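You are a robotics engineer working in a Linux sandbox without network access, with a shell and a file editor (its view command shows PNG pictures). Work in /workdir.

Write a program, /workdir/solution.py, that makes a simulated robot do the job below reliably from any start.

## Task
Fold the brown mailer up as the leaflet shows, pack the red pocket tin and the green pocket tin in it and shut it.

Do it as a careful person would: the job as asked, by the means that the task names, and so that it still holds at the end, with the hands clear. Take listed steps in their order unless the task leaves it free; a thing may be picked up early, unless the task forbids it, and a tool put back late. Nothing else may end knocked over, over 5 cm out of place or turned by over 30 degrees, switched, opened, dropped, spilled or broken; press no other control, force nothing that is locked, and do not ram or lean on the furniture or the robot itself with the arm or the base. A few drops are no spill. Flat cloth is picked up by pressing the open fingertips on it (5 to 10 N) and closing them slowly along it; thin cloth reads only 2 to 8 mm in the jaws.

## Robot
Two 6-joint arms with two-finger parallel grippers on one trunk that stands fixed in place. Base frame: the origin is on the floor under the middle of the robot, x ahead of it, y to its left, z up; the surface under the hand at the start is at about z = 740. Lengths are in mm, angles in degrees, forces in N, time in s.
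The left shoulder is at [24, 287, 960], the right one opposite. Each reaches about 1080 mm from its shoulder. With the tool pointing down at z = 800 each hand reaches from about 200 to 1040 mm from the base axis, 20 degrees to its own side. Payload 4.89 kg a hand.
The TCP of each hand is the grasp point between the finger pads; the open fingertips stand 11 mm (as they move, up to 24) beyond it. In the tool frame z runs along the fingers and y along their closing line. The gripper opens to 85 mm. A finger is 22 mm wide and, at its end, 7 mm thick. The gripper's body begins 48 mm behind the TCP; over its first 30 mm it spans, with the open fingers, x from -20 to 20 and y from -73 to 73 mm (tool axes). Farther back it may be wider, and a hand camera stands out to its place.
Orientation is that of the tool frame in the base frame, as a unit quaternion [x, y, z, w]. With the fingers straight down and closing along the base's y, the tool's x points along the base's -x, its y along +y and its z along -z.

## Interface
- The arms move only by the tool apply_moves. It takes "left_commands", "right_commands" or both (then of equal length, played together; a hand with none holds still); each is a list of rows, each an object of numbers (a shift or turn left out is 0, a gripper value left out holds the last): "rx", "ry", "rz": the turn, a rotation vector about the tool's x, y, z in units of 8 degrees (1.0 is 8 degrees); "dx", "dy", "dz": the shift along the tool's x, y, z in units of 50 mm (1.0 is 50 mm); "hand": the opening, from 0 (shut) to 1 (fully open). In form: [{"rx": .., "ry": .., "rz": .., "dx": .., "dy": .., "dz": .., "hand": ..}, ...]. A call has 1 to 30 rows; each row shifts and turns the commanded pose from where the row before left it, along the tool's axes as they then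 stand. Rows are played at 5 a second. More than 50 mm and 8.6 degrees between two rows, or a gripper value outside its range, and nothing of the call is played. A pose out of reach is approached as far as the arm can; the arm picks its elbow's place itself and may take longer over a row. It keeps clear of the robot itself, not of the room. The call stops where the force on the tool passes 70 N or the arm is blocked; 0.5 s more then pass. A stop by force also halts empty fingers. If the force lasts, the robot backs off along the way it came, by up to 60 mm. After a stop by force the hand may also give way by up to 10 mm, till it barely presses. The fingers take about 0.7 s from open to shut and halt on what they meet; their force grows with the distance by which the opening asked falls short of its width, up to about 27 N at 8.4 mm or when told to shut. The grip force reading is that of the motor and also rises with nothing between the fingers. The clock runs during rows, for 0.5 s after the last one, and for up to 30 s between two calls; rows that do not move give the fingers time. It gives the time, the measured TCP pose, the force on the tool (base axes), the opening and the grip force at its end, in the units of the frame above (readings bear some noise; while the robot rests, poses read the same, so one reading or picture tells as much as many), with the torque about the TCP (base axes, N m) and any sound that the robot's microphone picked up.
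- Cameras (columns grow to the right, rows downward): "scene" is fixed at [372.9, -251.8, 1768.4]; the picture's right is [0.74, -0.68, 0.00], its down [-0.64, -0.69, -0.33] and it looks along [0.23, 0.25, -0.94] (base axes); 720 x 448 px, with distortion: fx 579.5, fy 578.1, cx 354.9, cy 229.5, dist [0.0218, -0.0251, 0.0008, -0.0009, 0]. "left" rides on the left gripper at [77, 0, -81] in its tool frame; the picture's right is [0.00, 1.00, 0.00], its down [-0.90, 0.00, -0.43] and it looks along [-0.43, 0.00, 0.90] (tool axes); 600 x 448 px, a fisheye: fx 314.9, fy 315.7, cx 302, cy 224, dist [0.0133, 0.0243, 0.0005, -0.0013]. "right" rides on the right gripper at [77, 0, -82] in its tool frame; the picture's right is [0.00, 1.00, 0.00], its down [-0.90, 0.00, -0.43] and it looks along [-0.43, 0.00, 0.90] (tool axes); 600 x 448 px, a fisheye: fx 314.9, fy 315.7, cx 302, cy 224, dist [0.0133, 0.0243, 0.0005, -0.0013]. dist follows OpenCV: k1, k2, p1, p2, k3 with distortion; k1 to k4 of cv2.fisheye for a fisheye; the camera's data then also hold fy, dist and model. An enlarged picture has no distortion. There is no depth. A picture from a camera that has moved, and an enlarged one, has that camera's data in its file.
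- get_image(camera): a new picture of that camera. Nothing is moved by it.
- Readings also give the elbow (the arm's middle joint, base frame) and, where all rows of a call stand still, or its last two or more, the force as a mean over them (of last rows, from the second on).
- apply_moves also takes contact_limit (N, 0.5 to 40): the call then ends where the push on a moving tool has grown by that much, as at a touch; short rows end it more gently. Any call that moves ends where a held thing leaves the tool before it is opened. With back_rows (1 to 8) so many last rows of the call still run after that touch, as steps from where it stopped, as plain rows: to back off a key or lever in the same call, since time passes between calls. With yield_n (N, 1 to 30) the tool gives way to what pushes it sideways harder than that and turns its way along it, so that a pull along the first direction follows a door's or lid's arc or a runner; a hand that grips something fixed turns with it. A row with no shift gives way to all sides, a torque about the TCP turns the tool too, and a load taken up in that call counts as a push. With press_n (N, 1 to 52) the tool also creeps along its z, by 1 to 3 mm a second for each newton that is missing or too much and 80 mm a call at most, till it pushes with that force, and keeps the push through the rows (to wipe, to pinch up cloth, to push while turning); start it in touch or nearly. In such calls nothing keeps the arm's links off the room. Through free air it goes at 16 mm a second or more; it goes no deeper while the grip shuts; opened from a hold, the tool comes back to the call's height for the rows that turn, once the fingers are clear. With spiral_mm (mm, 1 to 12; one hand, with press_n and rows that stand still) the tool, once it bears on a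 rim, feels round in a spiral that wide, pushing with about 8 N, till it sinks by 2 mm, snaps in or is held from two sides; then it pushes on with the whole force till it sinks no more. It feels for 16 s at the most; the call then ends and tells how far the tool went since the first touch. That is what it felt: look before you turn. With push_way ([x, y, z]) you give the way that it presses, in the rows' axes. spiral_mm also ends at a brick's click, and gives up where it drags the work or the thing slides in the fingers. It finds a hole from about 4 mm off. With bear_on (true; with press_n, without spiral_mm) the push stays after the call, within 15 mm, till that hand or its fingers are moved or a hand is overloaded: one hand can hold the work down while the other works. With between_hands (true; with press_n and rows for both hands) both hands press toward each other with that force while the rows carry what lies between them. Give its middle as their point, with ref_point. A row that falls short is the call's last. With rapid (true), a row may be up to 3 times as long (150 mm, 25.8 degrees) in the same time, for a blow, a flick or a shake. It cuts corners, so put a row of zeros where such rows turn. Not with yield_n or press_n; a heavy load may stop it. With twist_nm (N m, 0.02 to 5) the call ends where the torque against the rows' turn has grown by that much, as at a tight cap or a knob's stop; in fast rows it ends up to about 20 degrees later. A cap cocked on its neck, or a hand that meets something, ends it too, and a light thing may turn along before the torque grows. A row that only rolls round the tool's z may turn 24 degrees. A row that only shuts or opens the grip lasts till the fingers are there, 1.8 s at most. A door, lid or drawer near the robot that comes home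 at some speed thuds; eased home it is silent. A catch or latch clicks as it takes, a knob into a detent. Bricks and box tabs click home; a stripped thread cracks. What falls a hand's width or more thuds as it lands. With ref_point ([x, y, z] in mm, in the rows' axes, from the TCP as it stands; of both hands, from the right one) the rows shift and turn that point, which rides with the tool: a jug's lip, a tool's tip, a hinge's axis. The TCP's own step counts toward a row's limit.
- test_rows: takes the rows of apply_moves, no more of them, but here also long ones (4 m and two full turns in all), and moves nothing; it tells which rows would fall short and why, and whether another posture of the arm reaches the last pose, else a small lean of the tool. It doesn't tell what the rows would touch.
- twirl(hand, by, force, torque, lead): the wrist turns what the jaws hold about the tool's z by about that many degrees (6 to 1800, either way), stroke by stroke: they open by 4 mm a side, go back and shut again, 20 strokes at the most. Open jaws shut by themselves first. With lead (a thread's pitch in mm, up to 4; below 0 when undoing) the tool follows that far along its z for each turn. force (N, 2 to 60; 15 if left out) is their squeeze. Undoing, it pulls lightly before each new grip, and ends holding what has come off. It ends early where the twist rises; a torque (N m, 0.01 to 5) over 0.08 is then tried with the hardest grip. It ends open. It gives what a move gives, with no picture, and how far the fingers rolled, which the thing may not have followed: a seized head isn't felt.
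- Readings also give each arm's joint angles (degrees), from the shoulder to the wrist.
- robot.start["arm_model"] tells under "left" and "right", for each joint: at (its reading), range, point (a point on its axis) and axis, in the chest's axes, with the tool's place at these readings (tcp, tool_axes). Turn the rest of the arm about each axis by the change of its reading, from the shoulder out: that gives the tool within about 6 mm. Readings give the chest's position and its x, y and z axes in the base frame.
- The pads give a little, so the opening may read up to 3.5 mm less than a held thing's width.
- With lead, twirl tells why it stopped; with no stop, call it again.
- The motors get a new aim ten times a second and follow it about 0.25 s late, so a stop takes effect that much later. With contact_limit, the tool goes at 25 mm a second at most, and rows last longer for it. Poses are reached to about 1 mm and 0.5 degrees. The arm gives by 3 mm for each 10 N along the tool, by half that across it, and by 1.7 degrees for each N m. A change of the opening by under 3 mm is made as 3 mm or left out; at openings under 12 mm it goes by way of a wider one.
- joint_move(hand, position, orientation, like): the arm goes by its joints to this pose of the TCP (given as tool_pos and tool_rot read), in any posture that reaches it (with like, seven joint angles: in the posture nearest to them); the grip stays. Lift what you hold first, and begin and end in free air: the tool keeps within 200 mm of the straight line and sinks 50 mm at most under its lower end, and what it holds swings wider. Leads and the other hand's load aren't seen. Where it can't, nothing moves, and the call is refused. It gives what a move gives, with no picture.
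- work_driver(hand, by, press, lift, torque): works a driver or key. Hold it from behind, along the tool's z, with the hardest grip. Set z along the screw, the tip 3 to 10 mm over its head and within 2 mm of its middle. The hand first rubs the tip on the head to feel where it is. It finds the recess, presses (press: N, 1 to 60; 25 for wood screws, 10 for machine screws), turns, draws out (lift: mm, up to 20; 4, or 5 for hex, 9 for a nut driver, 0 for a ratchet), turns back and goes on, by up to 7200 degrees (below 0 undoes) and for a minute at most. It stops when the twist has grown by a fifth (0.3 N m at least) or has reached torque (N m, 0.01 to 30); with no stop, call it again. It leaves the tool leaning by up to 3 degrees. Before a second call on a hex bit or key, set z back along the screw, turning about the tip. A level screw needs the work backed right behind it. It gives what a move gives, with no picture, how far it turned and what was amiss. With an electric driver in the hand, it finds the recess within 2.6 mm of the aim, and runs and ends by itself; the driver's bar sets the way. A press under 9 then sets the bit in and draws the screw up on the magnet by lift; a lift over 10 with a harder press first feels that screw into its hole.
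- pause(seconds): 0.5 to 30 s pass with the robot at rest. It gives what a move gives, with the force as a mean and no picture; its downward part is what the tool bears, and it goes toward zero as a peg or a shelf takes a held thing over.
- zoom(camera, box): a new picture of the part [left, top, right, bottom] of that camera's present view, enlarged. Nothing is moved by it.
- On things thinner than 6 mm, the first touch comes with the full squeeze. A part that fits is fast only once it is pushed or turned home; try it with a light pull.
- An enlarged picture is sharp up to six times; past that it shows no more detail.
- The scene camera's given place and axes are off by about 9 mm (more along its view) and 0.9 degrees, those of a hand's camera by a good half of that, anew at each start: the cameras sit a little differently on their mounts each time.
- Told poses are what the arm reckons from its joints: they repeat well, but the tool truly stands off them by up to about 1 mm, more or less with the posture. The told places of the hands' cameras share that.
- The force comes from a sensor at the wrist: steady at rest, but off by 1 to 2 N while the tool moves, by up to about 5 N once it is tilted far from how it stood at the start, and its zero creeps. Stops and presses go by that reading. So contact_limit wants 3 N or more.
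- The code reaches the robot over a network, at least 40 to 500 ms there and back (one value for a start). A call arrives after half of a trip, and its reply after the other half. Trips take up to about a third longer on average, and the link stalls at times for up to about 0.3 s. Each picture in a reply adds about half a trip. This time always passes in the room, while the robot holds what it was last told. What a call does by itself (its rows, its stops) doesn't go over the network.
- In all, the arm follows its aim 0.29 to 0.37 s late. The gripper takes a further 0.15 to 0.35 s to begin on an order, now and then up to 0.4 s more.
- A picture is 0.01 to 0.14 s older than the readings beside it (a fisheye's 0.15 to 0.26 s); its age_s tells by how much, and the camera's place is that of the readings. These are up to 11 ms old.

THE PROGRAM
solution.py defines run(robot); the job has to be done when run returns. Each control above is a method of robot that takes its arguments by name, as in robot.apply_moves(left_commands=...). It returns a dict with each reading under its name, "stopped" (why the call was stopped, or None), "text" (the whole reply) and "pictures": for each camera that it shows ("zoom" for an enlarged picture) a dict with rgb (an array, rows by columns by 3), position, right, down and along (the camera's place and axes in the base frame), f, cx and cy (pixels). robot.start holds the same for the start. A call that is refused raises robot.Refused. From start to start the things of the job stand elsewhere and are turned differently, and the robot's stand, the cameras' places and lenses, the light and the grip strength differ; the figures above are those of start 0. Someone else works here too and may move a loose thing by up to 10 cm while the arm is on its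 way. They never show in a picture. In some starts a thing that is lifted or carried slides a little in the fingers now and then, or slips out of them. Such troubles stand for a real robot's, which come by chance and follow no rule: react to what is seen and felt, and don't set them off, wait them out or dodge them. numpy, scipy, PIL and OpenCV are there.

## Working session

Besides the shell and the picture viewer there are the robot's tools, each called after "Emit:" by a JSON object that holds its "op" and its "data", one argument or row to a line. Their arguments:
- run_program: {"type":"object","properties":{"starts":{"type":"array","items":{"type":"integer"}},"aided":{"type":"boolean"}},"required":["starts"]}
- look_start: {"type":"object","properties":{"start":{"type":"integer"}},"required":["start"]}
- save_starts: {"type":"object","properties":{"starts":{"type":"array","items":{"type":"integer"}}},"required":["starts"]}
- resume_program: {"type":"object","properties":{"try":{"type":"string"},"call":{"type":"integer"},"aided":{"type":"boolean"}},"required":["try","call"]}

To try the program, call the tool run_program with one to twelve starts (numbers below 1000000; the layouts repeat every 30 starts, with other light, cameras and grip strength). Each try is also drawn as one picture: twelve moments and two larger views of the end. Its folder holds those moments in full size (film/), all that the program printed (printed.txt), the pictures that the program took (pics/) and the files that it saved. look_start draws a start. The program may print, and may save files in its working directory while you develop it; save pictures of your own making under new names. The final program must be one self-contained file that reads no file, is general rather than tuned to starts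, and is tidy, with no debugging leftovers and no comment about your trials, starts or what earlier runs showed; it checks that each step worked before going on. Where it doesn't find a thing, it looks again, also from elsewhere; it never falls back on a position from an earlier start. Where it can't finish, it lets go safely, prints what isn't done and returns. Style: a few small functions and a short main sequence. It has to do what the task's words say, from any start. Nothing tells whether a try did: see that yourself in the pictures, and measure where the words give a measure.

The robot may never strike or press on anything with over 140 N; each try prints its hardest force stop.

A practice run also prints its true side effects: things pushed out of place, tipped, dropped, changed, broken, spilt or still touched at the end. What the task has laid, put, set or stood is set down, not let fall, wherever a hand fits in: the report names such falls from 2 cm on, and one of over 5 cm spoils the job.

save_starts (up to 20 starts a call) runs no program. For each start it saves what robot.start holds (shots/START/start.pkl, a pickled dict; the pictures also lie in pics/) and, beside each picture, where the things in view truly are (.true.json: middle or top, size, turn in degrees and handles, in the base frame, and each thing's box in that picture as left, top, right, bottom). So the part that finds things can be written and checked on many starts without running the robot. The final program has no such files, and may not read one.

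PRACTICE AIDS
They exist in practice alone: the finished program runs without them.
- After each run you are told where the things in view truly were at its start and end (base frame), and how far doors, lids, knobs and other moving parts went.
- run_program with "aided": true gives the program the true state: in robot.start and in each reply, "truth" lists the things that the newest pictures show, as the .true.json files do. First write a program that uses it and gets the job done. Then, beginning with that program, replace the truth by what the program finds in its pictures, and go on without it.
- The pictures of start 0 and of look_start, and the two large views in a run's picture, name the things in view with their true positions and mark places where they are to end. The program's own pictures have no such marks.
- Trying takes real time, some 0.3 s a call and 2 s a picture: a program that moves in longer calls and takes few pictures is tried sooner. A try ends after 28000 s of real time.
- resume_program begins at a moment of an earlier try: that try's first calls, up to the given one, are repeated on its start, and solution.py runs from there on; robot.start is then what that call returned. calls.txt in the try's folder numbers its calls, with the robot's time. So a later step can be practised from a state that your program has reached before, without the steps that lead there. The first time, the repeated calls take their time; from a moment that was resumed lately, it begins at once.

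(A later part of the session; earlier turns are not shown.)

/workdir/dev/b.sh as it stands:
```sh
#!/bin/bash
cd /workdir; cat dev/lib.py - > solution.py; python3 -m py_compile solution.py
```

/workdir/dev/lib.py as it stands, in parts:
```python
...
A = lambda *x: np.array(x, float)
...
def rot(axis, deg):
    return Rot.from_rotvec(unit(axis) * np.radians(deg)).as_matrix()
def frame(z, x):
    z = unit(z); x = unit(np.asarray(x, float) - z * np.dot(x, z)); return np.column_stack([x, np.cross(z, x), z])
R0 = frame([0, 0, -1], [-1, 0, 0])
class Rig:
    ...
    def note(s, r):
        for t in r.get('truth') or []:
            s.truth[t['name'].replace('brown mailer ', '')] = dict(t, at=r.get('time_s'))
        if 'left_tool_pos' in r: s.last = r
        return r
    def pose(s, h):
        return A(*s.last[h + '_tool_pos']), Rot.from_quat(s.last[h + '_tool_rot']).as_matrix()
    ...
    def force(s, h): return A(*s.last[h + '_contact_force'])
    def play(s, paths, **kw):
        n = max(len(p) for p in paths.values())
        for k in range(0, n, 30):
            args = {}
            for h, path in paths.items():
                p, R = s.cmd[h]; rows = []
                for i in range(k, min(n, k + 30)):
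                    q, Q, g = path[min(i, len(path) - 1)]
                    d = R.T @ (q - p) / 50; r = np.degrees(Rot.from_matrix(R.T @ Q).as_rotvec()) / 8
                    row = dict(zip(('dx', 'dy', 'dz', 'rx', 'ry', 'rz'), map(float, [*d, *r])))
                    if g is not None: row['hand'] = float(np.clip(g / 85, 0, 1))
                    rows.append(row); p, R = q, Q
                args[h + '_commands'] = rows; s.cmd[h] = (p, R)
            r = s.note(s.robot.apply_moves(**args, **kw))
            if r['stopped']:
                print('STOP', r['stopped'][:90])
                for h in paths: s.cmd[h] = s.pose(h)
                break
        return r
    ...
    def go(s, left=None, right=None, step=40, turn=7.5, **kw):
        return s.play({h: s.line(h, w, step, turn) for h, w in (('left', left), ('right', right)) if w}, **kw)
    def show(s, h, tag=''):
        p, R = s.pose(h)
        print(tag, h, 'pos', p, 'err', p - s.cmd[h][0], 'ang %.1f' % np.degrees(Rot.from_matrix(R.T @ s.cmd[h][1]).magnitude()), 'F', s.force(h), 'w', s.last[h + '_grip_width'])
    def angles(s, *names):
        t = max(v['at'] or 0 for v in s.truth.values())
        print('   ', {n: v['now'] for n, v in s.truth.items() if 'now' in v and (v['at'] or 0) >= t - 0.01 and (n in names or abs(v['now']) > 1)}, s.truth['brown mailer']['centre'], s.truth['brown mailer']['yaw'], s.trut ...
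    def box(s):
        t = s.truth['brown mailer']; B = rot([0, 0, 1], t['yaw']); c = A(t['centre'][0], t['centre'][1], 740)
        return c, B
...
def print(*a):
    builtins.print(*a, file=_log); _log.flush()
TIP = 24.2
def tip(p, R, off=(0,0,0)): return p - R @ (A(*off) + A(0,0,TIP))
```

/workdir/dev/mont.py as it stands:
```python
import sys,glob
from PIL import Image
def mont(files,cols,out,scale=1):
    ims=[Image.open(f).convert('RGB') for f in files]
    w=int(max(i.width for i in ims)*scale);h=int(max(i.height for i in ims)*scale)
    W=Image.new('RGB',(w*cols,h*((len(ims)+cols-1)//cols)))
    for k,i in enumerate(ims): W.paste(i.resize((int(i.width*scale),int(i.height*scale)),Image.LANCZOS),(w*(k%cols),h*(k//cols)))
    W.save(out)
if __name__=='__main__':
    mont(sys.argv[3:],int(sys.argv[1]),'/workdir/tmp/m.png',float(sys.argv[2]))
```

```bash
cd /workdir; dev/b.sh <<'E'
def run(robot):
    g = Rig(robot)
    P = A(600,-380,740)
    g.go(right=[(A(600,-380,850),None,0)])
    for name,x in (('ydir',[-1,0,0]),('xdir',[0,-1,0])):
      for op in ((0,40) if name=='ydir' else (0,)):
        for a in (0,5,10,20,30,45,55):
            t=np.radians(a)
            R=frame([0,np.sin(t),-np.cos(t)], x if name=='ydir' else [0,1,0]) 
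            if a==0: g.go(right=[(tip(P+A(0,0,60),R),R,op)])
            g.go(right=[(tip(P+A(0,0,(14+op/2)*np.sin(t)+12),R),R,op)])
            g.go(right=[(tip(P+A(0,0,(14+op/2)*np.sin(t)+3),R),R,op)])
            g.go(right=[(tip(P+A(0,0,-5),R),)], step=1, contact_limit=3)
            p,Q=g.pose('right'); print(name,op,a,'h %.2f'%((p+Q@A(0,0,TIP))[2]-740), g.force('right'))
            g.go(right=[(tip(P+A(0,0,40),R),R,op)])
    R=frame([0,0,-1],[0,1,0])
    g.go(right=[(A(600,-100,900),R,20)], left=[(A(600,130,950),frame([0,-1,-0.6],[0,0,1]))]); g.show('left');g.show('right')
    def z(off):
        cam=robot.get_image(camera='left')['pictures']['left']
        p,Q=g.pose('right'); d=p+Q@A(*off)-cam['position']
        X=A(d@cam['right'],d@cam['down'],d@cam['along']); r=np.hypot(*X[:2]); th=np.arctan2(r,X[2])
        x,y=A(cam['cx'],cam['cy'])+cam['f']*th*X[:2]/r
        robot.zoom(camera='left',box=[int(x-50),int(y-38),int(x+50),int(y+38)])
    g.go(left=[(A(600,60,840),frame([0,-1,0],[0,0,1]))]); g.show('left')
    z((0,0,0))
    g.go(right=[(A(600,-100,900),R0,20)]); z((0,0,0))
    g.go(right=[(A(600,-100,900),R0@rot([0,0,1],45),40)]); z((0,0,0))
E
```

```text
(no output)
```

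Emit:
{"op": "run_program", "data": {
  "starts": [7]
}}

```text
start 7: the program ran to its end; ended at 147 s after 98 calls; force stops 0; side effects: none; picture: runs/009_start7/film.png
truly, at the start (base frame, mm): brown mailer middle [584.0, 15.0, 741.0], turned -82.0 degrees; red pocket tin middle [674.0, 319.0, 749.0], turned 150.0 degrees; brown mailer inside top [588.0, 16.0, 743.0], turned -82.0 degrees; green pocket tin middle [747.0, -148.0, 749.0], turned 67.0 degrees; brown mailer right inner wall middle [610.0, -172.0, 741.0], turned to -0.0 degrees (shut 90.0, open 0.0); brown mailer right wall top middle [605.0, -138.0, 741.0], turned to -0.0 degrees (shut 90.0, open 0.0); brown mailer right outer wall middle [601.0, -104.0, 741.0], turned to -0.0 degrees (shut 90.0, open 0.0); brown mailer right back ear middle [680.0, -80.0, 741.0], turned to 0.0 degrees (shut 90.0, open 0.0); brown mailer right front ear middle [518.0, -102.0, 741.0], turned to -0.0 degrees (shut 90.0, open 0.0); brown mailer left inner wall middle [559.0, 202.0, 741.0], turned to -0.0 degrees (shut 90.0, open 0.0); brown mailer left wall top middle [563.0, 169.0, 741.0], turned to -0.0 degrees (shut 90.0, open 0.0); brown mailer right lid wing middle [761.0, -62.0, 741.0], turned to 0.0 degrees (shut 90.0, open 0.0); brown mailer left outer wall middle [568.0, 134.0, 741.0], turned to -0.0 degrees (shut 90.0, open 0.0); brown mailer left back ear middle [650.0, 133.0, 741.0], turned to 0.0 degrees (shut 90.0, open 0.0); brown mailer left front ear middle [489.0, 111.0, 741.0], turned to -0.0 degrees (shut 90.0, open 0.0); brown mailer back wall middle [667.0, 26.0, 741.0], turned to -0.0 degrees (shut 90.0, open 0.0)
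truly, at the end (base frame, mm): brown mailer middle [584.0, 15.0, 741.0], turned -82.0 degrees; red pocket tin middle [674.0, 319.0, 749.0], turned 150.0 degrees; brown mailer inside top [588.0, 16.0, 743.0], turned -82.0 degrees; green pocket tin middle [747.0, -148.0, 749.0], turned 67.0 degrees; brown mailer back wall middle [667.0, 26.0, 741.0], turned to -0.0 degrees (shut 90.0, open 0.0); brown mailer left outer wall middle [568.0, 134.0, 741.0], turned to -0.0 degrees (shut 90.0, open 0.0); brown mailer left back ear middle [650.0, 133.0, 741.0], turned to 0.0 degrees (shut 90.0, open 0.0); brown mailer left wall top middle [563.0, 169.0, 741.0], turned to -0.0 degrees (shut 90.0, open 0.0); brown mailer front wall middle [502.0, 4.0, 741.0], turned to 0.0 degrees (shut 90.0, open 0.0); brown mailer right outer wall middle [601.0, -104.0, 741.0], turned to -0.0 degrees (shut 90.0, open 0.0); brown mailer left front ear middle [489.0, 111.0, 741.0], turned to -0.0 degrees (shut 90.0, open 0.0); brown mailer right wall top middle [605.0, -138.0, 741.0], turned to -0.0 degrees (shut 90.0, open 0.0); brown mailer right inner wall middle [610.0, -172.0, 741.0], turned to -0.0 degrees (shut 90.0, open 0.0); brown mailer right front ear middle [518.0, -102.0, 741.0], turned to -0.0 degrees (shut 90.0, open 0.0); brown mailer right back ear middle [680.0, -80.0, 741.0], turned to 0.0 degrees (shut 90.0, open 0.0); brown mailer left inner wall middle [559.0, 202.0, 741.0], turned to -0.0 degrees (shut 90.0, open 0.0)
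truly, parts that move: brown mailer right inner wall turns from 90 (shut) to 0 (open) degrees: -0 at the start, -0 to -0 on the way, -0 at the end; brown mailer right wall top turns from 90 (shut) to 0 (open) degrees: -0 at the start, -0 to -0 on the way, -0 at the end; brown mailer right outer wall turns from 90 (shut) to 0 (open) degrees: -0 at the start, -0 to -0 on the way, -0 at the end; brown mailer right back ear turns from 90 (shut) to 0 (open) degrees: 0 at the start, 0 to 0 on the way, 0 at the end; brown mailer right front ear turns from 90 (shut) to 0 (open) degrees: -0 at the start, -0 to -0 on the way, -0 at the end; brown mailer left inner wall turns from 90 (shut) to 0 (open) degrees: -0 at the start, -0 to -0 on the way, -0 at the end; brown mailer left wall top turns from 90 (shut) to 0 (open) degrees: -0 at the start, -0 to -0 on the way, -0 at the end; brown mailer right lid wing turns from 90 (shut) to 0 (open) degrees: 0 at the start, 0 to 0 on the way, 0 at the end
```

```bash
cd /workdir; d=$(ls -d runs/* | tail -1); grep -v STOP $d/log.txt; python3 dev/mont.py 3 1 $d/pics/*zoom.png
```

```text
ydir 0 0 h -0.30 [-0.4  0.6 -0.1]
ydir 0 5 h 0.09 [0.1 0.8 0.8]
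ydir 0 10 h 0.46 [0.1 0.6 0.4]
ydir 0 20 h 1.18 [0.  0.9 0.8]
ydir 0 30 h 1.87 [0.2 2.3 2.1]
ydir 0 45 h 3.20 [0.6 2.2 2.7]
ydir 0 55 h 4.99 [0.3 1.6 3. ]
ydir 40 0 h -1.80 [-0.5  0.7  0.9]
ydir 40 5 h 0.17 [0.7 0.7 0. ]
ydir 40 10 h 2.70 [0.1 1.  1.3]
ydir 40 20 h 6.83 [0.5 1.1 1.3]
ydir 40 30 h 11.15 [0.6 0.7 1.5]
ydir 40 45 h 16.72 [0.6 2.2 3.4]
ydir 40 55 h 21.28 [0.3 2.7 3.8]
xdir 0 0 h -0.20 [0.3 0.7 0.8]
xdir 0 5 h 0.70 [0.5 0.9 0.1]
xdir 0 10 h 1.56 [0.  1.6 0.8]
xdir 0 20 h 3.38 [0.8 1.4 2.5]
xdir 0 30 h 5.11 [0.9 0.9 2.3]
xdir 0 45 h 7.73 [1.1 1.7 3. ]
xdir 0 55 h 8.85 [1.  2.1 4. ]
 left pos [599.9 129.4 950. ] err [-0.1 -0.6  0. ] ang 0.4 F [-1.5  0.4  0.8] w 85.2
 right pos [ 598.4 -100.2  899.2] err [-1.6 -0.2 -0.8] ang 0.2 F [-0.4  0.1 -0.2] w 20.0
 left pos [600.1  62.  844.8] err [0.1 2.  4.8] ang 1.4 F [-1.9 -1.7 -0.2] w 85.2
```

View /workdir/tmp/m.png

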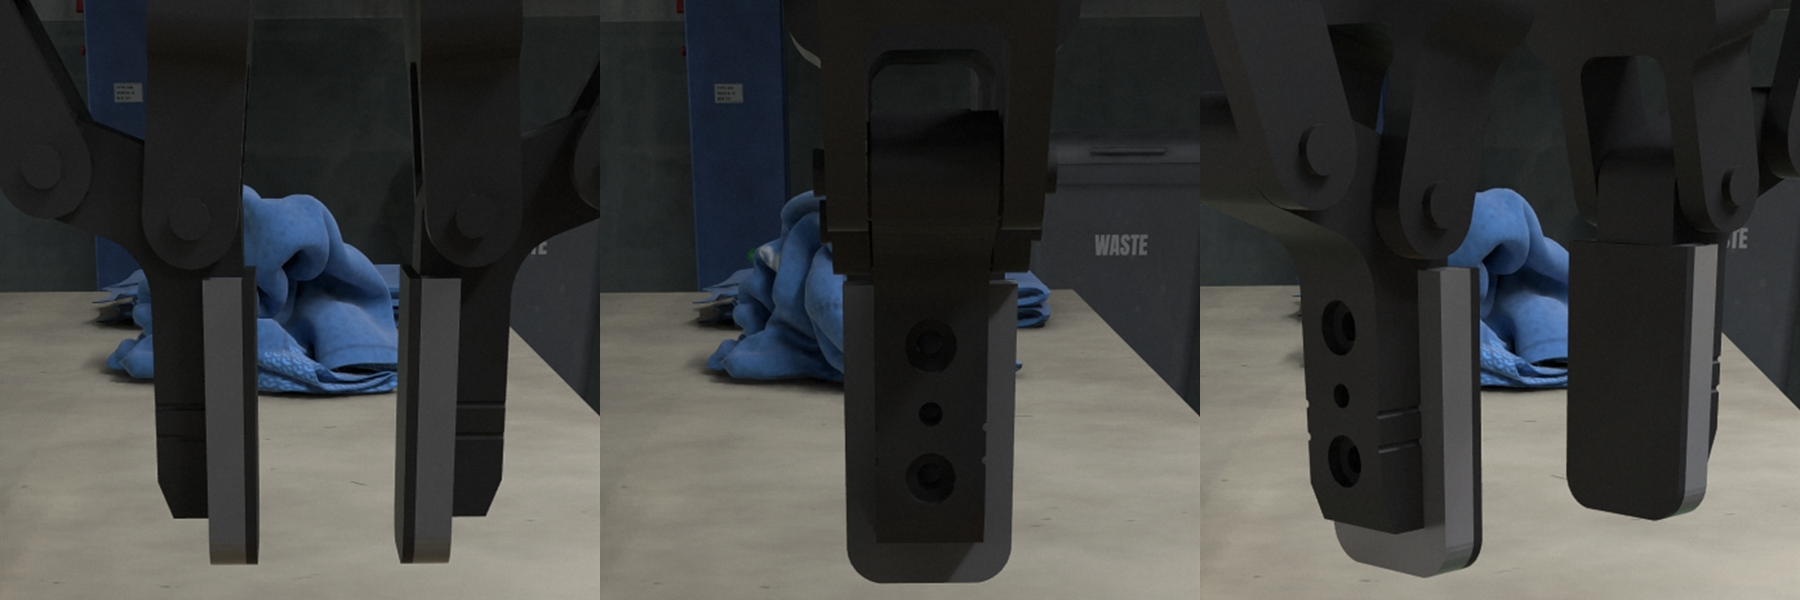

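```bash
cd /workdir; dev/b.sh <<'E'
def run(robot):
    g = Rig(robot)
    c, B = g.box()
    W = lambda u,v,w: c + B @ A(u,v,w)
    RL = B @ frame([0,0,-1], [-1,0,0]) 
    g.go(left=[(tip(W(0,30,60),RL), RL, 0)], right=[(A(550,-400,1000),)])
    g.note(robot.get_image(camera='scene'));g.note(robot.get_image(camera='left'))
    M=lambda: g.truth['brown mailer']['centre']+[g.truth['brown mailer']['yaw']]
    for op in (0,60):
      g.go(left=[(tip(W(0,30,30),RL), RL, op)])
      dz = 0 if op==0 else -5.3
      for d in (1.5,3,7):
        g.go(left=[(tip(W(0,30,10+dz),RL),)])
        g.go(left=[(tip(W(0,30,2.7-d+dz),RL),)], step=2); g.show('left','hold'); print(M())
        g.go(left=[(tip(W(30,30,2.7-d+dz),RL),)], step=3); g.show('left','dragged'); print(M())
        g.note(robot.pause(seconds=2)); g.show('left','rest')
        g.go(left=[(tip(W(0,30,2.7-d+dz),RL),)], step=3); g.show('left','back'); print(M())
    g.go(left=[(tip(W(0,30,30),RL), RL, 0)])
    c, B = g.box()
    RL = B @ frame([0.35,-0.5,-0.8], [-1,0,0]) 
    RR=B @ frame([0,0,-1], [0,-1,0])
    g.go(left=[(tip(W(35,-20,60),RL), RL, 0)], right=[(tip(W(40,-140,60),RR), RR, 0)])
    g.go(left=[(tip(W(35,-20,14),RL),)])
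    g.go(left=[(tip(W(35,-20,-2),RL),)], step=2); g.show('left','hold'); print(M())
    T=lambda v,w: tip(W(45,v,w),RR,(-11,0,0))
    g.go(right=[(T(-120,10),)]);g.go(right=[(T(-120,0.2),)],step=2)
    for v in (-113,-110,-107,-104):
        g.go(right=[(T(v,0.2),)],step=1); g.show('right','push'); g.show('left'); print(M())
        g.note(robot.pause(seconds=2)); g.show('right','rest'); g.show('left'); print(M())
E
```

```text
(no output)
```

Emit:
{"op": "run_program", "data": {
  "starts": [7],
  "aided": true
}}

```text
start 7: the program ran to its end; ended at 108 s after 49 calls; force stops 0; side effects: sample mailer is still touched; sample mailer front is still touched; picture: runs/010_start7/film.png
truly, at the start (base frame, mm): brown mailer middle [584.0, 15.0, 741.0], turned -82.0 degrees; red pocket tin middle [674.0, 319.0, 749.0], turned 150.0 degrees; brown mailer inside top [588.0, 16.0, 743.0], turned -82.0 degrees; green pocket tin middle [747.0, -148.0, 749.0], turned 67.0 degrees; brown mailer right inner wall middle [610.0, -172.0, 741.0], turned to -0.0 degrees (shut 90.0, open 0.0); brown mailer right wall top middle [605.0, -138.0, 741.0], turned to -0.0 degrees (shut 90.0, open 0.0); brown mailer right outer wall middle [601.0, -104.0, 741.0], turned to -0.0 degrees (shut 90.0, open 0.0); brown mailer right back ear middle [680.0, -80.0, 741.0], turned to 0.0 degrees (shut 90.0, open 0.0); brown mailer right front ear middle [518.0, -102.0, 741.0], turned to -0.0 degrees (shut 90.0, open 0.0); brown mailer left inner wall middle [559.0, 202.0, 741.0], turned to -0.0 degrees (shut 90.0, open 0.0); brown mailer left wall top middle [563.0, 169.0, 741.0], turned to -0.0 degrees (shut 90.0, open 0.0); brown mailer right lid wing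 middle [761.0, -62.0, 741.0], turned to 0.0 degrees (shut 90.0, open 0.0); brown mailer left outer wall middle [568.0, 134.0, 741.0], turned to -0.0 degrees (shut 90.0, open 0.0); brown mailer left back ear middle [650.0, 133.0, 741.0], turned to 0.0 degrees (shut 90.0, open 0.0); brown mailer left front ear middle [489.0, 111.0, 741.0], turned to -0.0 degrees (shut 90.0, open 0.0); brown mailer back wall middle [667.0, 26.0, 741.0], turned to -0.0 degrees (shut 90.0, open 0.0)
truly, at the end (base frame, mm): brown mailer middle [599.0, 15.0, 741.0], turned -81.0 degrees; red pocket tin middle [674.0, 319.0, 749.0], turned 150.0 degrees; brown mailer inside top [603.0, 16.0, 743.0], turned -81.0 degrees; green pocket tin middle [747.0, -148.0, 749.0], turned 67.0 degrees; brown mailer front wall middle [517.0, 2.0, 741.0], turned to 0.0 degrees (shut 90.0, open 0.0); brown mailer right front ear middle [535.0, -104.0, 742.0], turned to 0.0 degrees (shut 90.0, open 0.0); brown mailer right outer wall middle [618.0, -103.0, 742.0], turned to 0.0 degrees (shut 90.0, open 0.0); brown mailer back wall middle [681.0, 28.0, 742.0], turned to 0.0 degrees (shut 90.0, open 0.0); brown mailer right back ear middle [696.0, -78.0, 742.0], turned to 0.0 degrees (shut 90.0, open 0.0); brown mailer right wall top middle [623.0, -138.0, 742.0], turned to -0.0 degrees (shut 90.0, open 0.0); brown mailer left outer wall middle [580.0, 134.0, 742.0], turned to 0.0 degrees (shut 90.0, open 0.0); brown mailer left front ear middle [502.0, 109.0, 742.0], turned to 0.0 degrees (shut 90.0, open 0.0); brown mailer left back ear middle [663.0, 134.0, 742.0], turned to 0.0 degrees (shut 90.0, open 0.0); brown mailer right inner wall middle [628.0, -171.0, 742.0], turned to -0.0 degrees (shut 90.0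, open 0.0); brown mailer lid middle [761.0, 41.0, 742.0], turned to 0.0 degrees (shut 90.0, open 0.0); brown mailer left wall top middle [575.0, 168.0, 742.0], turned to -0.0 degrees (shut 90.0, open 0.0)
truly, parts that move: brown mailer right inner wall turns from 90 (shut) to 0 (open) degrees: -0 at the start, -0 to -0 on the way, -0 at the end; brown mailer right wall top turns from 90 (shut) to 0 (open) degrees: -0 at the start, -0 to -0 on the way, -0 at the end; brown mailer right outer wall turns from 90 (shut) to 0 (open) degrees: -0 at the start, -0 to -0 on the way, 0 at the end; brown mailer right back ear turns from 90 (shut) to 0 (open) degrees: 0 at the start, 0 to 0 on the way, 0 at the end; brown mailer right front ear turns from 90 (shut) to 0 (open) degrees: -0 at the start, -0 to -0 on the way, 0 at the end; brown mailer left inner wall turns from 90 (shut) to 0 (open) degrees: -0 at the start, -0 to -0 on the way, -0 at the end; brown mailer left wall top turns from 90 (shut) to 0 (open) degrees: -0 at the start, -0 to -0 on the way, -0 at the end; brown mailer right lid wing turns from 90 (shut) to 0 (open) degrees: 0 at the start, 0 to 0 on the way, 0 at the end
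```

```bash
cd /workdir; d=$(ls -d runs/* | tail -1); grep -v STOP $d/log.txt
```

```text
hold left pos [614.   18.7 766.8] err [ 0.3 -0.5  1.4] ang 0.2 F [-0.4  0.   3.5] w 0.0
[584.0, 15.0, 741.0, -82.0]
dragged left pos [618.2 -10.6 767. ] err [ 0.3 -0.1  1.6] ang 0.2 F [0.1 1.4 2.6] w 0.0
[588.0, -4.0, 741.0, -82.0]
rest left pos [618.1 -10.7 767. ] err [ 0.2 -0.2  1.6] ang 0.2 F [0.  0.9 2.2] w 0.0
back left pos [613.6  18.6 766.8] err [-0.1 -0.6  1.4] ang 0.2 F [-0.1 -1.1  3. ] w 0.0
[586.0, 18.0, 741.0, -82.0]
hold left pos [613.3  18.7 766.7] err [-0.4 -0.5  2.8] ang 0.2 F [-1.   0.5  6.9] w 0.0
[586.0, 18.0, 741.0, -82.0]
dragged left pos [618.3 -10.5 766.7] err [0.4 0.  2.8] ang 0.2 F [0. 2. 6.] w 0.0
[591.0, -5.0, 741.0, -82.0]
rest left pos [618.3 -10.5 766.6] err [0.4 0.  2.7] ang 0.2 F [-0.1  1.4  5.8] w 0.0
back left pos [614.1  17.8 766.9] err [ 0.4 -1.4  3. ] ang 0.3 F [-1.8 -1.8 13.6] w 0.0
[588.0, 17.0, 741.0, -82.0]
hold left pos [613.2  19.1 766.3] err [-0.5 -0.1  6.4] ang 0.2 F [-3.7  2.4 15.7] w 0.0
[588.0, 18.0, 741.0, -82.0]
dragged left pos [618.7  -9.8 766.5] err [0.8 0.7 6.6] ang 0.3 F [-1.1  5.8 13.2] w 0.0
[594.0, -7.0, 741.0, -82.0]
rest left pos [618.8  -9.9 766.5] err [0.9 0.6 6.6] ang 0.3 F [-0.9  6.  13.5] w 0.0
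back left pos [614.3  16.4 766.5] err [ 0.6 -2.8  6.6] ang 0.5 F [-0.8 -5.5 13.2] w 0.0
[591.0, 15.0, 741.0, -82.0]
hold left pos [613.6  19.5 761.6] err [-0.1  0.3  1.5] ang 0.3 F [-0.6  0.8  3.4] w 60.8
[591.0, 16.0, 741.0, -82.0]
dragged left pos [618.3  -9.9 761.5] err [0.4 0.6 1.4] ang 0.2 F [0.2 2.2 3.5] w 60.8
[596.0, -9.0, 741.0, -82.0]
rest left pos [618.3  -9.9 761.5] err [0.4 0.6 1.4] ang 0.2 F [-0.1  2.   4.1] w 60.8
back left pos [613.8  18.2 761.6] err [ 0.1 -1.   1.5] ang 0.3 F [ 0.2 -1.6  3.5] w 60.8
[593.0, 14.0, 741.0, -82.0]
hold left pos [613.6  18.9 761.4] err [-0.1 -0.3  2.8] ang 0.3 F [-0.9  0.6  5.9] w 61.2
[592.0, 15.0, 741.0, -82.0]
dragged left pos [618.5 -10.4 761.7] err [0.6 0.1 3.1] ang 0.2 F [-0.2  2.3  6.1] w 60.8
[597.0, -9.0, 741.0, -82.0]
rest left pos [618.5 -10.4 761.7] err [0.6 0.1 3.1] ang 0.2 F [-0.5  2.4  6. ] w 60.8
back left pos [614.   18.  761.6] err [ 0.3 -1.2  3. ] ang 0.3 F [ 1. -2.  5.] w 60.8
[594.0, 14.0, 741.0, -82.0]
hold left pos [614.2  19.2 761.2] err [0.5 0.  6.6] ang 0.3 F [-2.9  3.  14.9] w 61.6
[594.0, 15.0, 741.0, -82.0]
dragged left pos [618.8  -9.4 759.9] err [0.9 1.1 5.3] ang 0.2 F [-2.1  6.3 12.4] w 62.4
[598.0, -9.0, 741.0, -81.0]
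rest left pos [618.8  -9.5 759.9] err [0.9 1.  5.3] ang 0.2 F [-1.8  5.9 12.2] w 62.4
back left pos [614.7  17.2 759.4] err [ 1.  -2.   4.8] ang 0.5 F [ 0.7 -3.3  8.9] w 62.4
[595.0, 14.0, 741.0, -82.0]
hold left pos [589.7 -13.  765. ] err [-0.1  0.4  7.8] ang 0.3 F [-4.7  1.3 21.8] w 0.0
[595.0, 14.0, 741.0, -82.0]
push right pos [476.7 -47.  764.2] err [-0.8  0.8 -0.2] ang 0.2 F [-0.7  0.4 -0.9] w 0.0
 left pos [589.8 -13.  765. ] err [-0.   0.4  7.8] ang 0.3 F [-4.6  1.1 22.3] w 0.0
[595.0, 14.0, 741.0, -82.0]
rest right pos [476.7 -46.9 764.2] err [-0.8  0.9 -0.2] ang 0.2 F [-0.5  0.5 -0.9] w 0.0
 left pos [589.9 -13.  765. ] err [0.1 0.4 7.8] ang 0.3 F [-4.5  1.2 22.5] w 0.0
[595.0, 14.0, 741.0, -82.0]
push right pos [478.1 -46.8 764.4] err [-2.3  0.6 -0. ] ang 0.3 F [-4.6 -0.2  0.2] w 0.0
 left pos [591.1 -12.7 765.3] err [1.3 0.7 8.1] ang 0.2 F [-0.9  1.9 21.9] w 0.0
[596.0, 14.0, 741.0, -81.0]
rest right pos [478.1 -46.9 764.4] err [-2.3  0.5 -0. ] ang 0.3 F [-4.8 -0.4  0.4] w 0.0
 left pos [591.2 -12.7 765.3] err [1.4 0.7 8.1] ang 0.2 F [-1.1  1.9 21.9] w 0.0
[596.0, 14.0, 741.0, -81.0]
push right pos [479.8 -46.9 764.2] err [-3.6  0.1 -0.2] ang 0.6 F [-9.3 -1.7  1.1] w 0.0
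 left pos [591.8 -12.2 765.5] err [2.  1.2 8.3] ang 0.3 F [ 1.3  2.6 20.6] w 0.0
[597.0, 15.0, 741.0, -81.0]
rest right pos [479.9 -47.  764.2] err [-3.5 -0.  -0.2] ang 0.6 F [-9.4 -1.8  0.8] w 0.0
 left pos [591.8 -12.2 765.5] err [2.  1.2 8.3] ang 0.3 F [ 1.6  2.4 20.6] w 0.0
[597.0, 15.0, 741.0, -81.0]
push right pos [481.8 -46.5 764. ] err [-4.6  0.1 -0.4] ang 0.6 F [-12.5  -0.6   1.2] w 0.0
 left pos [593.  -12.  765.3] err [3.2 1.4 8.1] ang 0.4 F [ 4.   3.6 20.1] w 0.0
[599.0, 15.0, 741.0, -81.0]
rest right pos [481.9 -46.5 764. ] err [-4.5  0.1 -0.4] ang 0.6 F [-11.8  -1.1   0.8] w 0.0
 left pos [593.1 -12.  765.3] err [3.3 1.4 8.1] ang 0.4 F [ 3.7  3.6 19.7] w 0.0
[599.0, 15.0, 741.0, -81.0]
```

```bash
cd /workdir; dev/b.sh <<'E'
def run(robot):
    g = Rig(robot)
    c, B = g.box()
    W = lambda u,v,w: c + B @ A(u,v,w)
    RL = B @ frame([0.35,-0.5,-0.8], [-1,0,0]) 
    RR=B @ frame([0,0,-1], [0,-1,0])
    M=lambda: g.truth['brown mailer']['centre']+[g.truth['brown mailer']['yaw']]
    g.go(left=[(tip(W(20,0,60),RL), RL, 0)], right=[(tip(W(30,-140,60),RR), RR, 0)])
    g.note(robot.get_image(camera='scene'));g.note(robot.get_image(camera='right'));g.note(robot.get_image(camera='left'))
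    g.go(left=[(tip(W(20,0,14),RL),)])
    g.go(left=[(tip(W(20,0,-3),RL),)], step=2); g.show('left','hold'); print(M())
    T=lambda v,w: tip(W(30,v,w),RR,(-11,0,0))
    g.go(right=[(T(-120,10),)]);g.go(right=[(T(-120,0.2),)],step=2)
    g.go(right=[(T(-109,0.2),)],step=1); g.show('right','push')
    def rep(th,q):
        g.note(robot.pause(seconds=0.5))
        print(' th',th,'F',B.T@g.force('right'), B.T@(g.pose('right')[0]-q), g.truth.get('front wall',{}).get('now'), M())
    for th in (3,6,10,15,20,30,40,50):
        t=np.radians(th);L=63
        q=T(-109+L*(1-np.cos(t)),0.2+L*np.sin(t)*0.95)
        g.go(right=[(q,)], step=2); rep(th,q)
    def free():
        g.go(right=[(T(-135,40),)], step=10); g.note(robot.get_image(camera='scene')); g.angles('front wall')
        g.note(robot.pause(seconds=5)); g.angles('front wall')
    free()
    g.go(right=[(T(-135,15),),(T(-100,15),)], step=5)
    for th in (60,75,90):
        q=T(-53-40/np.tan(np.radians(th)),40); g.go(right=[(q,)], step=3); rep(th,q)
    free()
    g.go(right=[(T(-135,25),),(T(-100,25),)], step=5)
    for th in (75,90,105,115):
        q=T(-53-40/np.tan(np.radians(th)),40); g.go(right=[(q,)], step=3); rep(th,q)
    free()
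    g.note(robot.pause(seconds=30)); g.angles('front wall')
    g.show('left')
    g.go(right=[(T(-135,-5),)], step=2, contact_limit=3); g.show('left')
E
```

```text
(no output)
```

Emit:
{"op": "run_program", "data": {
  "starts": [7],
  "aided": true
}}

```text
start 7: the program ran to its end; ended at 131 s after 52 calls; force stops 0; side effects: sample mailer is still touched; picture: runs/011_start7/film.png
truly, at the start (base frame, mm): brown mailer middle [584.0, 15.0, 741.0], turned -82.0 degrees; red pocket tin middle [674.0, 319.0, 749.0], turned 150.0 degrees; brown mailer inside top [588.0, 16.0, 743.0], turned -82.0 degrees; green pocket tin middle [747.0, -148.0, 749.0], turned 67.0 degrees; brown mailer right inner wall middle [610.0, -172.0, 741.0], turned to -0.0 degrees (shut 90.0, open 0.0); brown mailer right wall top middle [605.0, -138.0, 741.0], turned to -0.0 degrees (shut 90.0, open 0.0); brown mailer right outer wall middle [601.0, -104.0, 741.0], turned to -0.0 degrees (shut 90.0, open 0.0); brown mailer right back ear middle [680.0, -80.0, 741.0], turned to 0.0 degrees (shut 90.0, open 0.0); brown mailer right front ear middle [518.0, -102.0, 741.0], turned to -0.0 degrees (shut 90.0, open 0.0); brown mailer left inner wall middle [559.0, 202.0, 741.0], turned to -0.0 degrees (shut 90.0, open 0.0); brown mailer left wall top middle [563.0, 169.0, 741.0], turned to -0.0 degrees (shut 90.0, open 0.0); brown mailer right lid wing middle [761.0, -62.0, 741.0], turned to 0.0 degrees (shut 90.0, open 0.0); brown mailer left outer wall middle [568.0, 134.0, 741.0], turned to -0.0 degrees (shut 90.0, open 0.0); brown mailer left back ear middle [650.0, 133.0, 741.0], turned to 0.0 degrees (shut 90.0, open 0.0); brown mailer left front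 ear middle [489.0, 111.0, 741.0], turned to -0.0 degrees (shut 90.0, open 0.0); brown mailer back wall middle [667.0, 26.0, 741.0], turned to -0.0 degrees (shut 90.0, open 0.0)
truly, at the end (base frame, mm): brown mailer middle [586.0, 15.0, 741.0], turned -82.0 degrees; red pocket tin middle [674.0, 319.0, 749.0], turned 150.0 degrees; brown mailer inside top [590.0, 16.0, 743.0], turned -82.0 degrees; green pocket tin middle [747.0, -148.0, 749.0], turned 67.0 degrees; brown mailer front wall middle [505.0, 4.0, 742.0], turned to 0.2 degrees (shut 90.0, open 0.0); brown mailer back wall middle [669.0, 27.0, 741.0], turned to -0.0 degrees (shut 90.0, open 0.0); brown mailer right front ear middle [521.0, -103.0, 742.0], turned to 0.0 degrees (shut 90.0, open 0.0); brown mailer right outer wall middle [603.0, -104.0, 742.0], turned to 0.0 degrees (shut 90.0, open 0.0); brown mailer right back ear middle [682.0, -80.0, 742.0], turned to 0.0 degrees (shut 90.0, open 0.0); brown mailer left outer wall middle [570.0, 134.0, 742.0], turned to 0.0 degrees (shut 90.0, open 0.0); brown mailer left back ear middle [652.0, 133.0, 742.0], turned to 0.0 degrees (shut 90.0, open 0.0); brown mailer right wall top middle [608.0, -138.0, 742.0], turned to -0.0 degrees (shut 90.0, open 0.0); brown mailer left front ear middle [491.0, 110.0, 742.0], turned to 0.0 degrees (shut 90.0, open 0.0); brown mailer lid middle [749.0, 38.0, 741.0], turned to 0.0 degrees (shut 90.0, open 0.0); brown mailer left wall top middle [565.0, 169.0, 742.0], turned to -0.0 degrees (shut 90.0, open 0.0); brown mailer right lid wing middle [763.0, -61.0, 742.0], turned to 0.0 degrees (shut 90.0, open 0.0)
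truly, parts that move: brown mailer right inner wall turns from 90 (shut) to 0 (open) degrees: -0 at the start, -0 to -0 on the way, -0 at the end; brown mailer right wall top turns from 90 (shut) to 0 (open) degrees: -0 at the start, -0 to -0 on the way, -0 at the end; brown mailer right outer wall turns from 90 (shut) to 0 (open) degrees: -0 at the start, -0 to -0 on the way, 0 at the end; brown mailer right back ear turns from 90 (shut) to 0 (open) degrees: 0 at the start, 0 to 0 on the way, 0 at the end; brown mailer right front ear turns from 90 (shut) to 0 (open) degrees: -0 at the start, -0 to -0 on the way, 0 at the end; brown mailer left inner wall turns from 90 (shut) to 0 (open) degrees: -0 at the start, -0 to -0 on the way, -0 at the end; brown mailer left wall top turns from 90 (shut) to 0 (open) degrees: -0 at the start, -0 to -0 on the way, -0 at the end; brown mailer right lid wing turns from 90 (shut) to 0 (open) degrees: 0 at the start, 0 to 0 on the way, 0 at the end
```

```bash
cd /workdir; d=$(ls -d runs/* | tail -1); cat $d/log.txt
```

```text
hold left pos [597.6   5.5 765. ] err [0.1 0.3 8.8] ang 0.7 F [-5.   1.3 26. ] w 0.0
[584.0, 15.0, 741.0, -82.0]
push right pos [466.2 -31.9 764.7] err [-3.1 -0.5  0.3] ang 0.4 F [-9.  -1.4  1.1] w 0.0
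 th 3 F [-1.2 -7.4 -1.6] [ 0.1 -3.1 -0.9] 1.4 [586.0, 16.0, 741.0, -82.0]
 th 6 F [-0.1 -6.6 -1.9] [ 0.2 -3.  -1.3] 4.2 [586.0, 16.0, 741.0, -82.0]
 th 10 F [-0.3  0.   0.1] [-0.  -0.3  0.4] 0.2 [586.0, 16.0, 741.0, -82.0]
 th 15 F [-0.5  0.1 -1.1] [ 0.2 -0.7  0.3] 0.2 [586.0, 16.0, 741.0, -82.0]
 th 20 F [-0.  -0.1 -0.6] [-0.4 -1.   0. ] 0.2 [586.0, 16.0, 741.0, -82.0]
 th 30 F [-0.5 -0.9 -0.4] [-0.3 -0.4  0.7] 0.2 [586.0, 16.0, 741.0, -82.0]
 th 40 F [-1.1 -0.2 -0.4] [-0.2 -1.1  0.4] 0.2 [586.0, 16.0, 741.0, -82.0]
 th 50 F [-0.7 -0.5  0.5] [-0.2 -0.9  0.4] 0.2 [586.0, 16.0, 741.0, -82.0]
    {'front wall': 0.2} [586.0, 16.0, 741.0] -82.0 0
    {'front wall': 0.2} [586.0, 16.0, 741.0] -82.0 0
 th 60 F [-0.6 -0.5 -0.7] [ 0.1 -0.7  0.7] 0.2 [586.0, 15.0, 741.0, -82.0]
 th 75 F [-0.2 -0.1 -0.8] [-0.2 -0.9  0.9] 0.2 [586.0, 15.0, 741.0, -82.0]
 th 90 F [-0.1 -0.1  0.4] [-0.4 -0.4  0.6] 0.2 [586.0, 15.0, 741.0, -82.0]
    {'front wall': 0.2} [586.0, 15.0, 741.0] -82.0 0
    {'front wall': 0.2} [586.0, 15.0, 741.0] -82.0 0
 th 75 F [-1.1  0.4 -0.2] [-0.2 -0.6  1.1] 0.2 [586.0, 15.0, 741.0, -82.0]
 th 90 F [-0.8  0.7 -0.9] [-0.4 -0.   0.9] 0.2 [586.0, 15.0, 741.0, -82.0]
 th 105 F [ 0.  -0.4 -0.8] [-0.4 -0.2  1.1] 0.2 [586.0, 15.0, 741.0, -82.0]
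 th 115 F [-1.  -0.1 -0.5] [-0.1 -0.9  1.2] 0.2 [586.0, 15.0, 741.0, -82.0]
    {'front wall': 0.2} [586.0, 15.0, 741.0] -82.0 0
    {'front wall': 0.2} [586.0, 15.0, 741.0] -82.0 0
    {'front wall': 0.2} [586.0, 15.0, 741.0] -82.0 0
 left pos [599.5   5.9 765.2] err [2.  0.7 9. ] ang 0.5 F [-0.3  1.2 24. ] w 0.0
STOP stopped in row 23 (right hand): the force on the tool changed by as much as was asked; the
 left pos [599.7   5.9 766.5] err [ 2.2  0.7 10.3] ang 0.5 F [0.1 0.6 5.3] w 0.0
```

```bash
cd /workdir; sed -i "s/for h in paths: s.cmd\[h\] = s.pose(h)/s.sync()/" dev/lib.py; dev/b.sh <<'E'
def run(robot):
    g = Rig(robot)
    c, B = g.box()
    W = lambda u,v,w: c + B @ A(u,v,w)
    RL = B @ frame([0.35,-0.5,-0.8], [-1,0,0]) 
    RR=B @ frame([0,0.5,-0.866], [0,-1,0])
    M=lambda: g.truth['brown mailer']['centre']+[g.truth['brown mailer']['yaw']]
    T=lambda v,w: tip(W(35,v,w),RR,(-11,0,-10))
    g.go(left=[(tip(W(20,15,60),RL), RL, 0)], right=[(T(-140,60), RR, 0)]); g.show('right')
    g.note(robot.get_image(camera='scene'));g.note(robot.get_image(camera='right'));g.note(robot.get_image(camera='left'))
    g.go(left=[(tip(W(20,15,14),RL),)])
    g.go(left=[(tip(W(20,15,-3),RL),)], step=2); g.show('left','hold'); print(M())
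    g.go(right=[(T(-125,10),),(T(-125,0),)],step=5)
    def base():
        g.note(robot.pause(seconds=2)); return g.force('right')
    F0=base()
    def rep(th,q,r=None):
        g.note(robot.pause(seconds=1))
        F=B.T@(g.force('right')-F0); a=g.truth.get('front wall',{}).get('now'); t=np.radians(a)
        print(' th',th,'F',F, a, 'M %.0f'%(-(F[1]*np.sin(t)+F[2]*np.cos(t))*(63 if r is None else r/np.sin(t))), M())
    def arc(th):
        t=np.radians(th);L=63
        q=T(-50.5-L*np.cos(t)-1.5*np.sin(t),L*np.sin(t))
        g.go(right=[(q,)], step=2); rep(th,q)
    for th in (0,3,6,10,15,20,15,10,5,0,10,20,30,40,50,40,30,20,10): arc(th)
    def free():
        g.go(right=[(T(-135,25),)], step=10); g.note(robot.get_image(camera='scene')); g.angles('front wall')
        g.note(robot.pause(seconds=5)); g.angles('front wall')
    free()
    RR=B @ frame([0,0,-1], [0,-1,0])
    T=lambda v,w: tip(W(35,v,w),RR,(-11,0,0))
    g.go(right=[(T(-135,25),RR),(T(-135,8),)],step=5); F0=base()
    g.go(right=[(T(-110,8),)], step=5)
    for th in (60,75,90):
        q=T(-53-40/np.tan(np.radians(th)),40); g.go(right=[(q,)], step=3); rep(th,q,40 if th>85 else None)
    free()
    g.go(right=[(T(-135,25),),(T(-100,25),)], step=5)
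    for th in (75,90,105,115,122):
        q=T(-53-40/np.tan(np.radians(th)),40); g.go(right=[(q,)], step=3); rep(th,q,40)
    free()
    g.note(robot.pause(seconds=30)); g.angles('front wall')
    g.note(robot.pause(seconds=30)); g.angles('front wall')
E
```

```text
(no output)
```

Emit:
{"op": "run_program", "data": {
  "starts": [9],
  "aided": true
}}

```text
start 9: the program ran to its end; ended at 230 s after 77 calls; force stops 0; side effects: sample mailer is still touched; picture: runs/012_start9/film.png
truly, at the start (base frame, mm): brown mailer middle [554.0, -14.0, 741.0], turned -87.0 degrees; red pocket tin middle [617.0, 267.0, 749.0], turned 150.0 degrees; brown mailer inside top [558.0, -14.0, 743.0], turned -87.0 degrees; green pocket tin middle [742.0, -205.0, 749.0], turned -35.0 degrees; brown mailer right inner wall middle [562.0, -203.0, 741.0], turned to -0.0 degrees (shut 90.0, open 0.0); brown mailer right wall top middle [561.0, -169.0, 741.0], turned to -0.0 degrees (shut 90.0, open 0.0); brown mailer right outer wall middle [559.0, -134.0, 741.0], turned to -0.0 degrees (shut 90.0, open 0.0); brown mailer right front ear middle [477.0, -125.0, 741.0], turned to -0.0 degrees (shut 90.0, open 0.0); brown mailer left inner wall middle [546.0, 174.0, 741.0], turned to -0.0 degrees (shut 90.0, open 0.0); brown mailer left wall top middle [547.0, 140.0, 741.0], turned to -0.0 degrees (shut 90.0, open 0.0); brown mailer left back ear middle [631.0, 97.0, 741.0], turned to 0.0 degrees (shut 90.0, open 0.0); brown mailer right back ear middle [640.0, -118.0, 741.0], turned to 0.0 degrees (shut 90.0, open 0.0); brown mailer left lid wing middle [714.0, 93.0, 741.0], turned to 0.0 degrees (shut 90.0, open 0.0); brown mailer left outer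 wall middle [549.0, 106.0, 741.0], turned to -0.0 degrees (shut 90.0, open 0.0); brown mailer front wall middle [472.0, -18.0, 741.0], turned to -0.0 degrees (shut 90.0, open 0.0); brown mailer right lid wing middle [723.0, -107.0, 741.0], turned to 0.0 degrees (shut 90.0, open 0.0)
truly, at the end (base frame, mm): brown mailer middle [555.0, -14.0, 741.0], turned -87.0 degrees; red pocket tin middle [617.0, 267.0, 749.0], turned 150.0 degrees; brown mailer inside top [559.0, -14.0, 743.0], turned -87.0 degrees; green pocket tin middle [742.0, -205.0, 749.0], turned -35.0 degrees; brown mailer back wall middle [638.0, -10.0, 741.0], turned to 0.0 degrees (shut 90.0, open 0.0); brown mailer front wall middle [493.0, -17.0, 771.0], turned to 69.0 degrees (shut 90.0, open 0.0); brown mailer right front ear middle [498.0, -125.0, 770.0], turned to -0.0 degrees (shut 90.0, open 0.0); brown mailer right back ear middle [642.0, -118.0, 741.0], turned to 0.0 degrees (shut 90.0, open 0.0); brown mailer right outer wall middle [561.0, -134.0, 741.0], turned to 0.0 degrees (shut 90.0, open 0.0); brown mailer left back ear middle [632.0, 97.0, 741.0], turned to 0.0 degrees (shut 90.0, open 0.0); brown mailer left outer wall middle [550.0, 105.0, 741.0], turned to 0.0 degrees (shut 90.0, open 0.0); brown mailer lid middle [720.0, -7.0, 741.0], turned to -0.0 degrees (shut 90.0, open 0.0); brown mailer right wall top middle [563.0, -169.0, 742.0], turned to -0.0 degrees (shut 90.0, open 0.0); brown mailer left front ear middle [488.0, 90.0, 770.0], turned to -0.0 degrees (shut 90.0, open 0.0); brown mailer right lid wing middle [724.0, -107.0, 741.0], turned to 0.0 degrees (shut 90.0, open 0.0); brown mailer left wall top middle [548.0, 140.0, 742.0], turned to -0.0 degrees (shut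 90.0, open 0.0)
truly, parts that move: brown mailer right inner wall turns from 90 (shut) to 0 (open) degrees: -0 at the start, -0 to -0 on the way, -0 at the end; brown mailer right wall top turns from 90 (shut) to 0 (open) degrees: -0 at the start, -0 to -0 on the way, -0 at the end; brown mailer right outer wall turns from 90 (shut) to 0 (open) degrees: -0 at the start, -0 to -0 on the way, 0 at the end; brown mailer right front ear turns from 90 (shut) to 0 (open) degrees: -0 at the start, -0 to -0 on the way, -0 at the end; brown mailer left inner wall turns from 90 (shut) to 0 (open) degrees: -0 at the start, -0 to -0 on the way, -0 at the end; brown mailer left wall top turns from 90 (shut) to 0 (open) degrees: -0 at the start, -0 to -0 on the way, -0 at the end; brown mailer left back ear turns from 90 (shut) to 0 (open) degrees: 0 at the start, 0 to 0 on the way, 0 at the end; brown mailer right back ear turns from 90 (shut) to 0 (open) degrees: 0 at the start, 0 to 0 on the way, 0 at the end
```

```bash
cd /workdir; d=$(ls -d runs/* | tail -1); cat $d/log.txt
```

```text
 right pos [399.7 -56.8 806.8] err [0.3 0.3 0. ] ang 0.2 F [ 0.9 -0.4 -0.6] w 0.0
hold left pos [582.3 -23.8 765.3] err [0.7 0.4 9.1] ang 0.6 F [-4.9  1.7 23.7] w 0.0
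[554.0, -14.0, 741.0, -87.0]
 th 0 F [ 0.8 -3.3 -0.4] 0.3 M 26 [554.0, -14.0, 741.0, -87.0]
 th 3 F [-0.4 -2.6 -1.4] 3.0 M 97 [554.0, -14.0, 741.0, -87.0]
 th 6 F [ 0.2 -2.4 -1.9] 5.8 M 134 [554.0, -14.0, 741.0, -87.0]
 th 10 F [-0.1 -3.  -2.7] 10.3 M 201 [555.0, -14.0, 741.0, -87.0]
 th 15 F [-0.4 -2.6 -3.9] 14.3 M 278 [555.0, -14.0, 741.0, -87.0]
 th 20 F [ 0.1 -3.2 -3.4] 20.2 M 271 [555.0, -14.0, 741.0, -87.0]
 th 15 F [ 0.2 -1.5 -1.5] 14.8 M 116 [555.0, -14.0, 741.0, -87.0]
 th 10 F [ 0.6 -1.  -0.4] 10.5 M 37 [555.0, -14.0, 741.0, -87.0]
 th 5 F [-0.  -0.1 -0.2] 7.6 M 13 [555.0, -14.0, 741.0, -87.0]
 th 0 F [0.4 0.1 0.5] 7.6 M -32 [555.0, -14.0, 741.0, -87.0]
 th 10 F [-0.3 -1.3 -1. ] 10.6 M 77 [555.0, -14.0, 741.0, -87.0]
 th 20 F [-0.1 -3.4 -3.3] 19.5 M 267 [555.0, -14.0, 741.0, -87.0]
 th 30 F [-0.5 -2.6 -3.2] 29.8 M 256 [555.0, -14.0, 741.0, -87.0]
 th 40 F [ 0.4 -3.7 -2.2] 39.6 M 256 [555.0, -14.0, 741.0, -87.0]
 th 50 F [ 0.1 -2.9 -2.1] 49.4 M 225 [555.0, -14.0, 741.0, -87.0]
 th 40 F [ 0.7 -1.4 -0.8] 39.9 M 97 [555.0, -14.0, 741.0, -87.0]
 th 30 F [ 0.2 -0.8 -0.1] 30.9 M 32 [555.0, -14.0, 741.0, -87.0]
 th 20 F [ 0.3 -0.   0. ] 25.0 M 0 [555.0, -14.0, 741.0, -87.0]
 th 10 F [0.2 0.2 0. ] 25.0 M -5 [555.0, -14.0, 741.0, -87.0]
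    {'front wall': 24.9} [555.0, -14.0, 741.0] -87.0 0
    {'front wall': 24.9} [555.0, -14.0, 741.0] -87.0 0
 th 60 F [-0.2 -2.5 -1.9] 65.6 M 192 [555.0, -14.0, 741.0, -87.0]
 th 75 F [ 0.  -3.3  0.6] 78.0 M 196 [555.0, -14.0, 741.0, -87.0]
 th 90 F [ 0.3 -2.9  0.6] 88.5 M 116 [555.0, -14.0, 741.0, -87.0]
    {'front wall': 48.3} [555.0, -14.0, 741.0] -87.0 0
    {'front wall': 48.3} [555.0, -14.0, 741.0] -87.0 0
 th 75 F [-0.4 -2.4 -0.7] 78.6 M 101 [555.0, -14.0, 741.0, -87.0]
 th 90 F [-0.8 -2.3 -0.7] 88.2 M 91 [555.0, -14.0, 741.0, -87.0]
 th 105 F [-0.3 -4.2 -1.4] 102.8 M 155 [555.0, -14.0, 741.0, -87.0]
 th 115 F [-0.6 -4.3 -0.7] 112.9 M 159 [555.0, -14.0, 741.0, -87.0]
 th 122 F [ 0.  -3.8 -0.7] 120.7 M 136 [555.0, -14.0, 741.0, -87.0]
    {'front wall': 69.0} [555.0, -14.0, 741.0] -87.0 0
    {'front wall': 69.0} [555.0, -14.0, 741.0] -87.0 0
    {'front wall': 69.0} [555.0, -14.0, 741.0] -87.0 0
    {'front wall': 69.0} [555.0, -14.0, 741.0] -87.0 0
```

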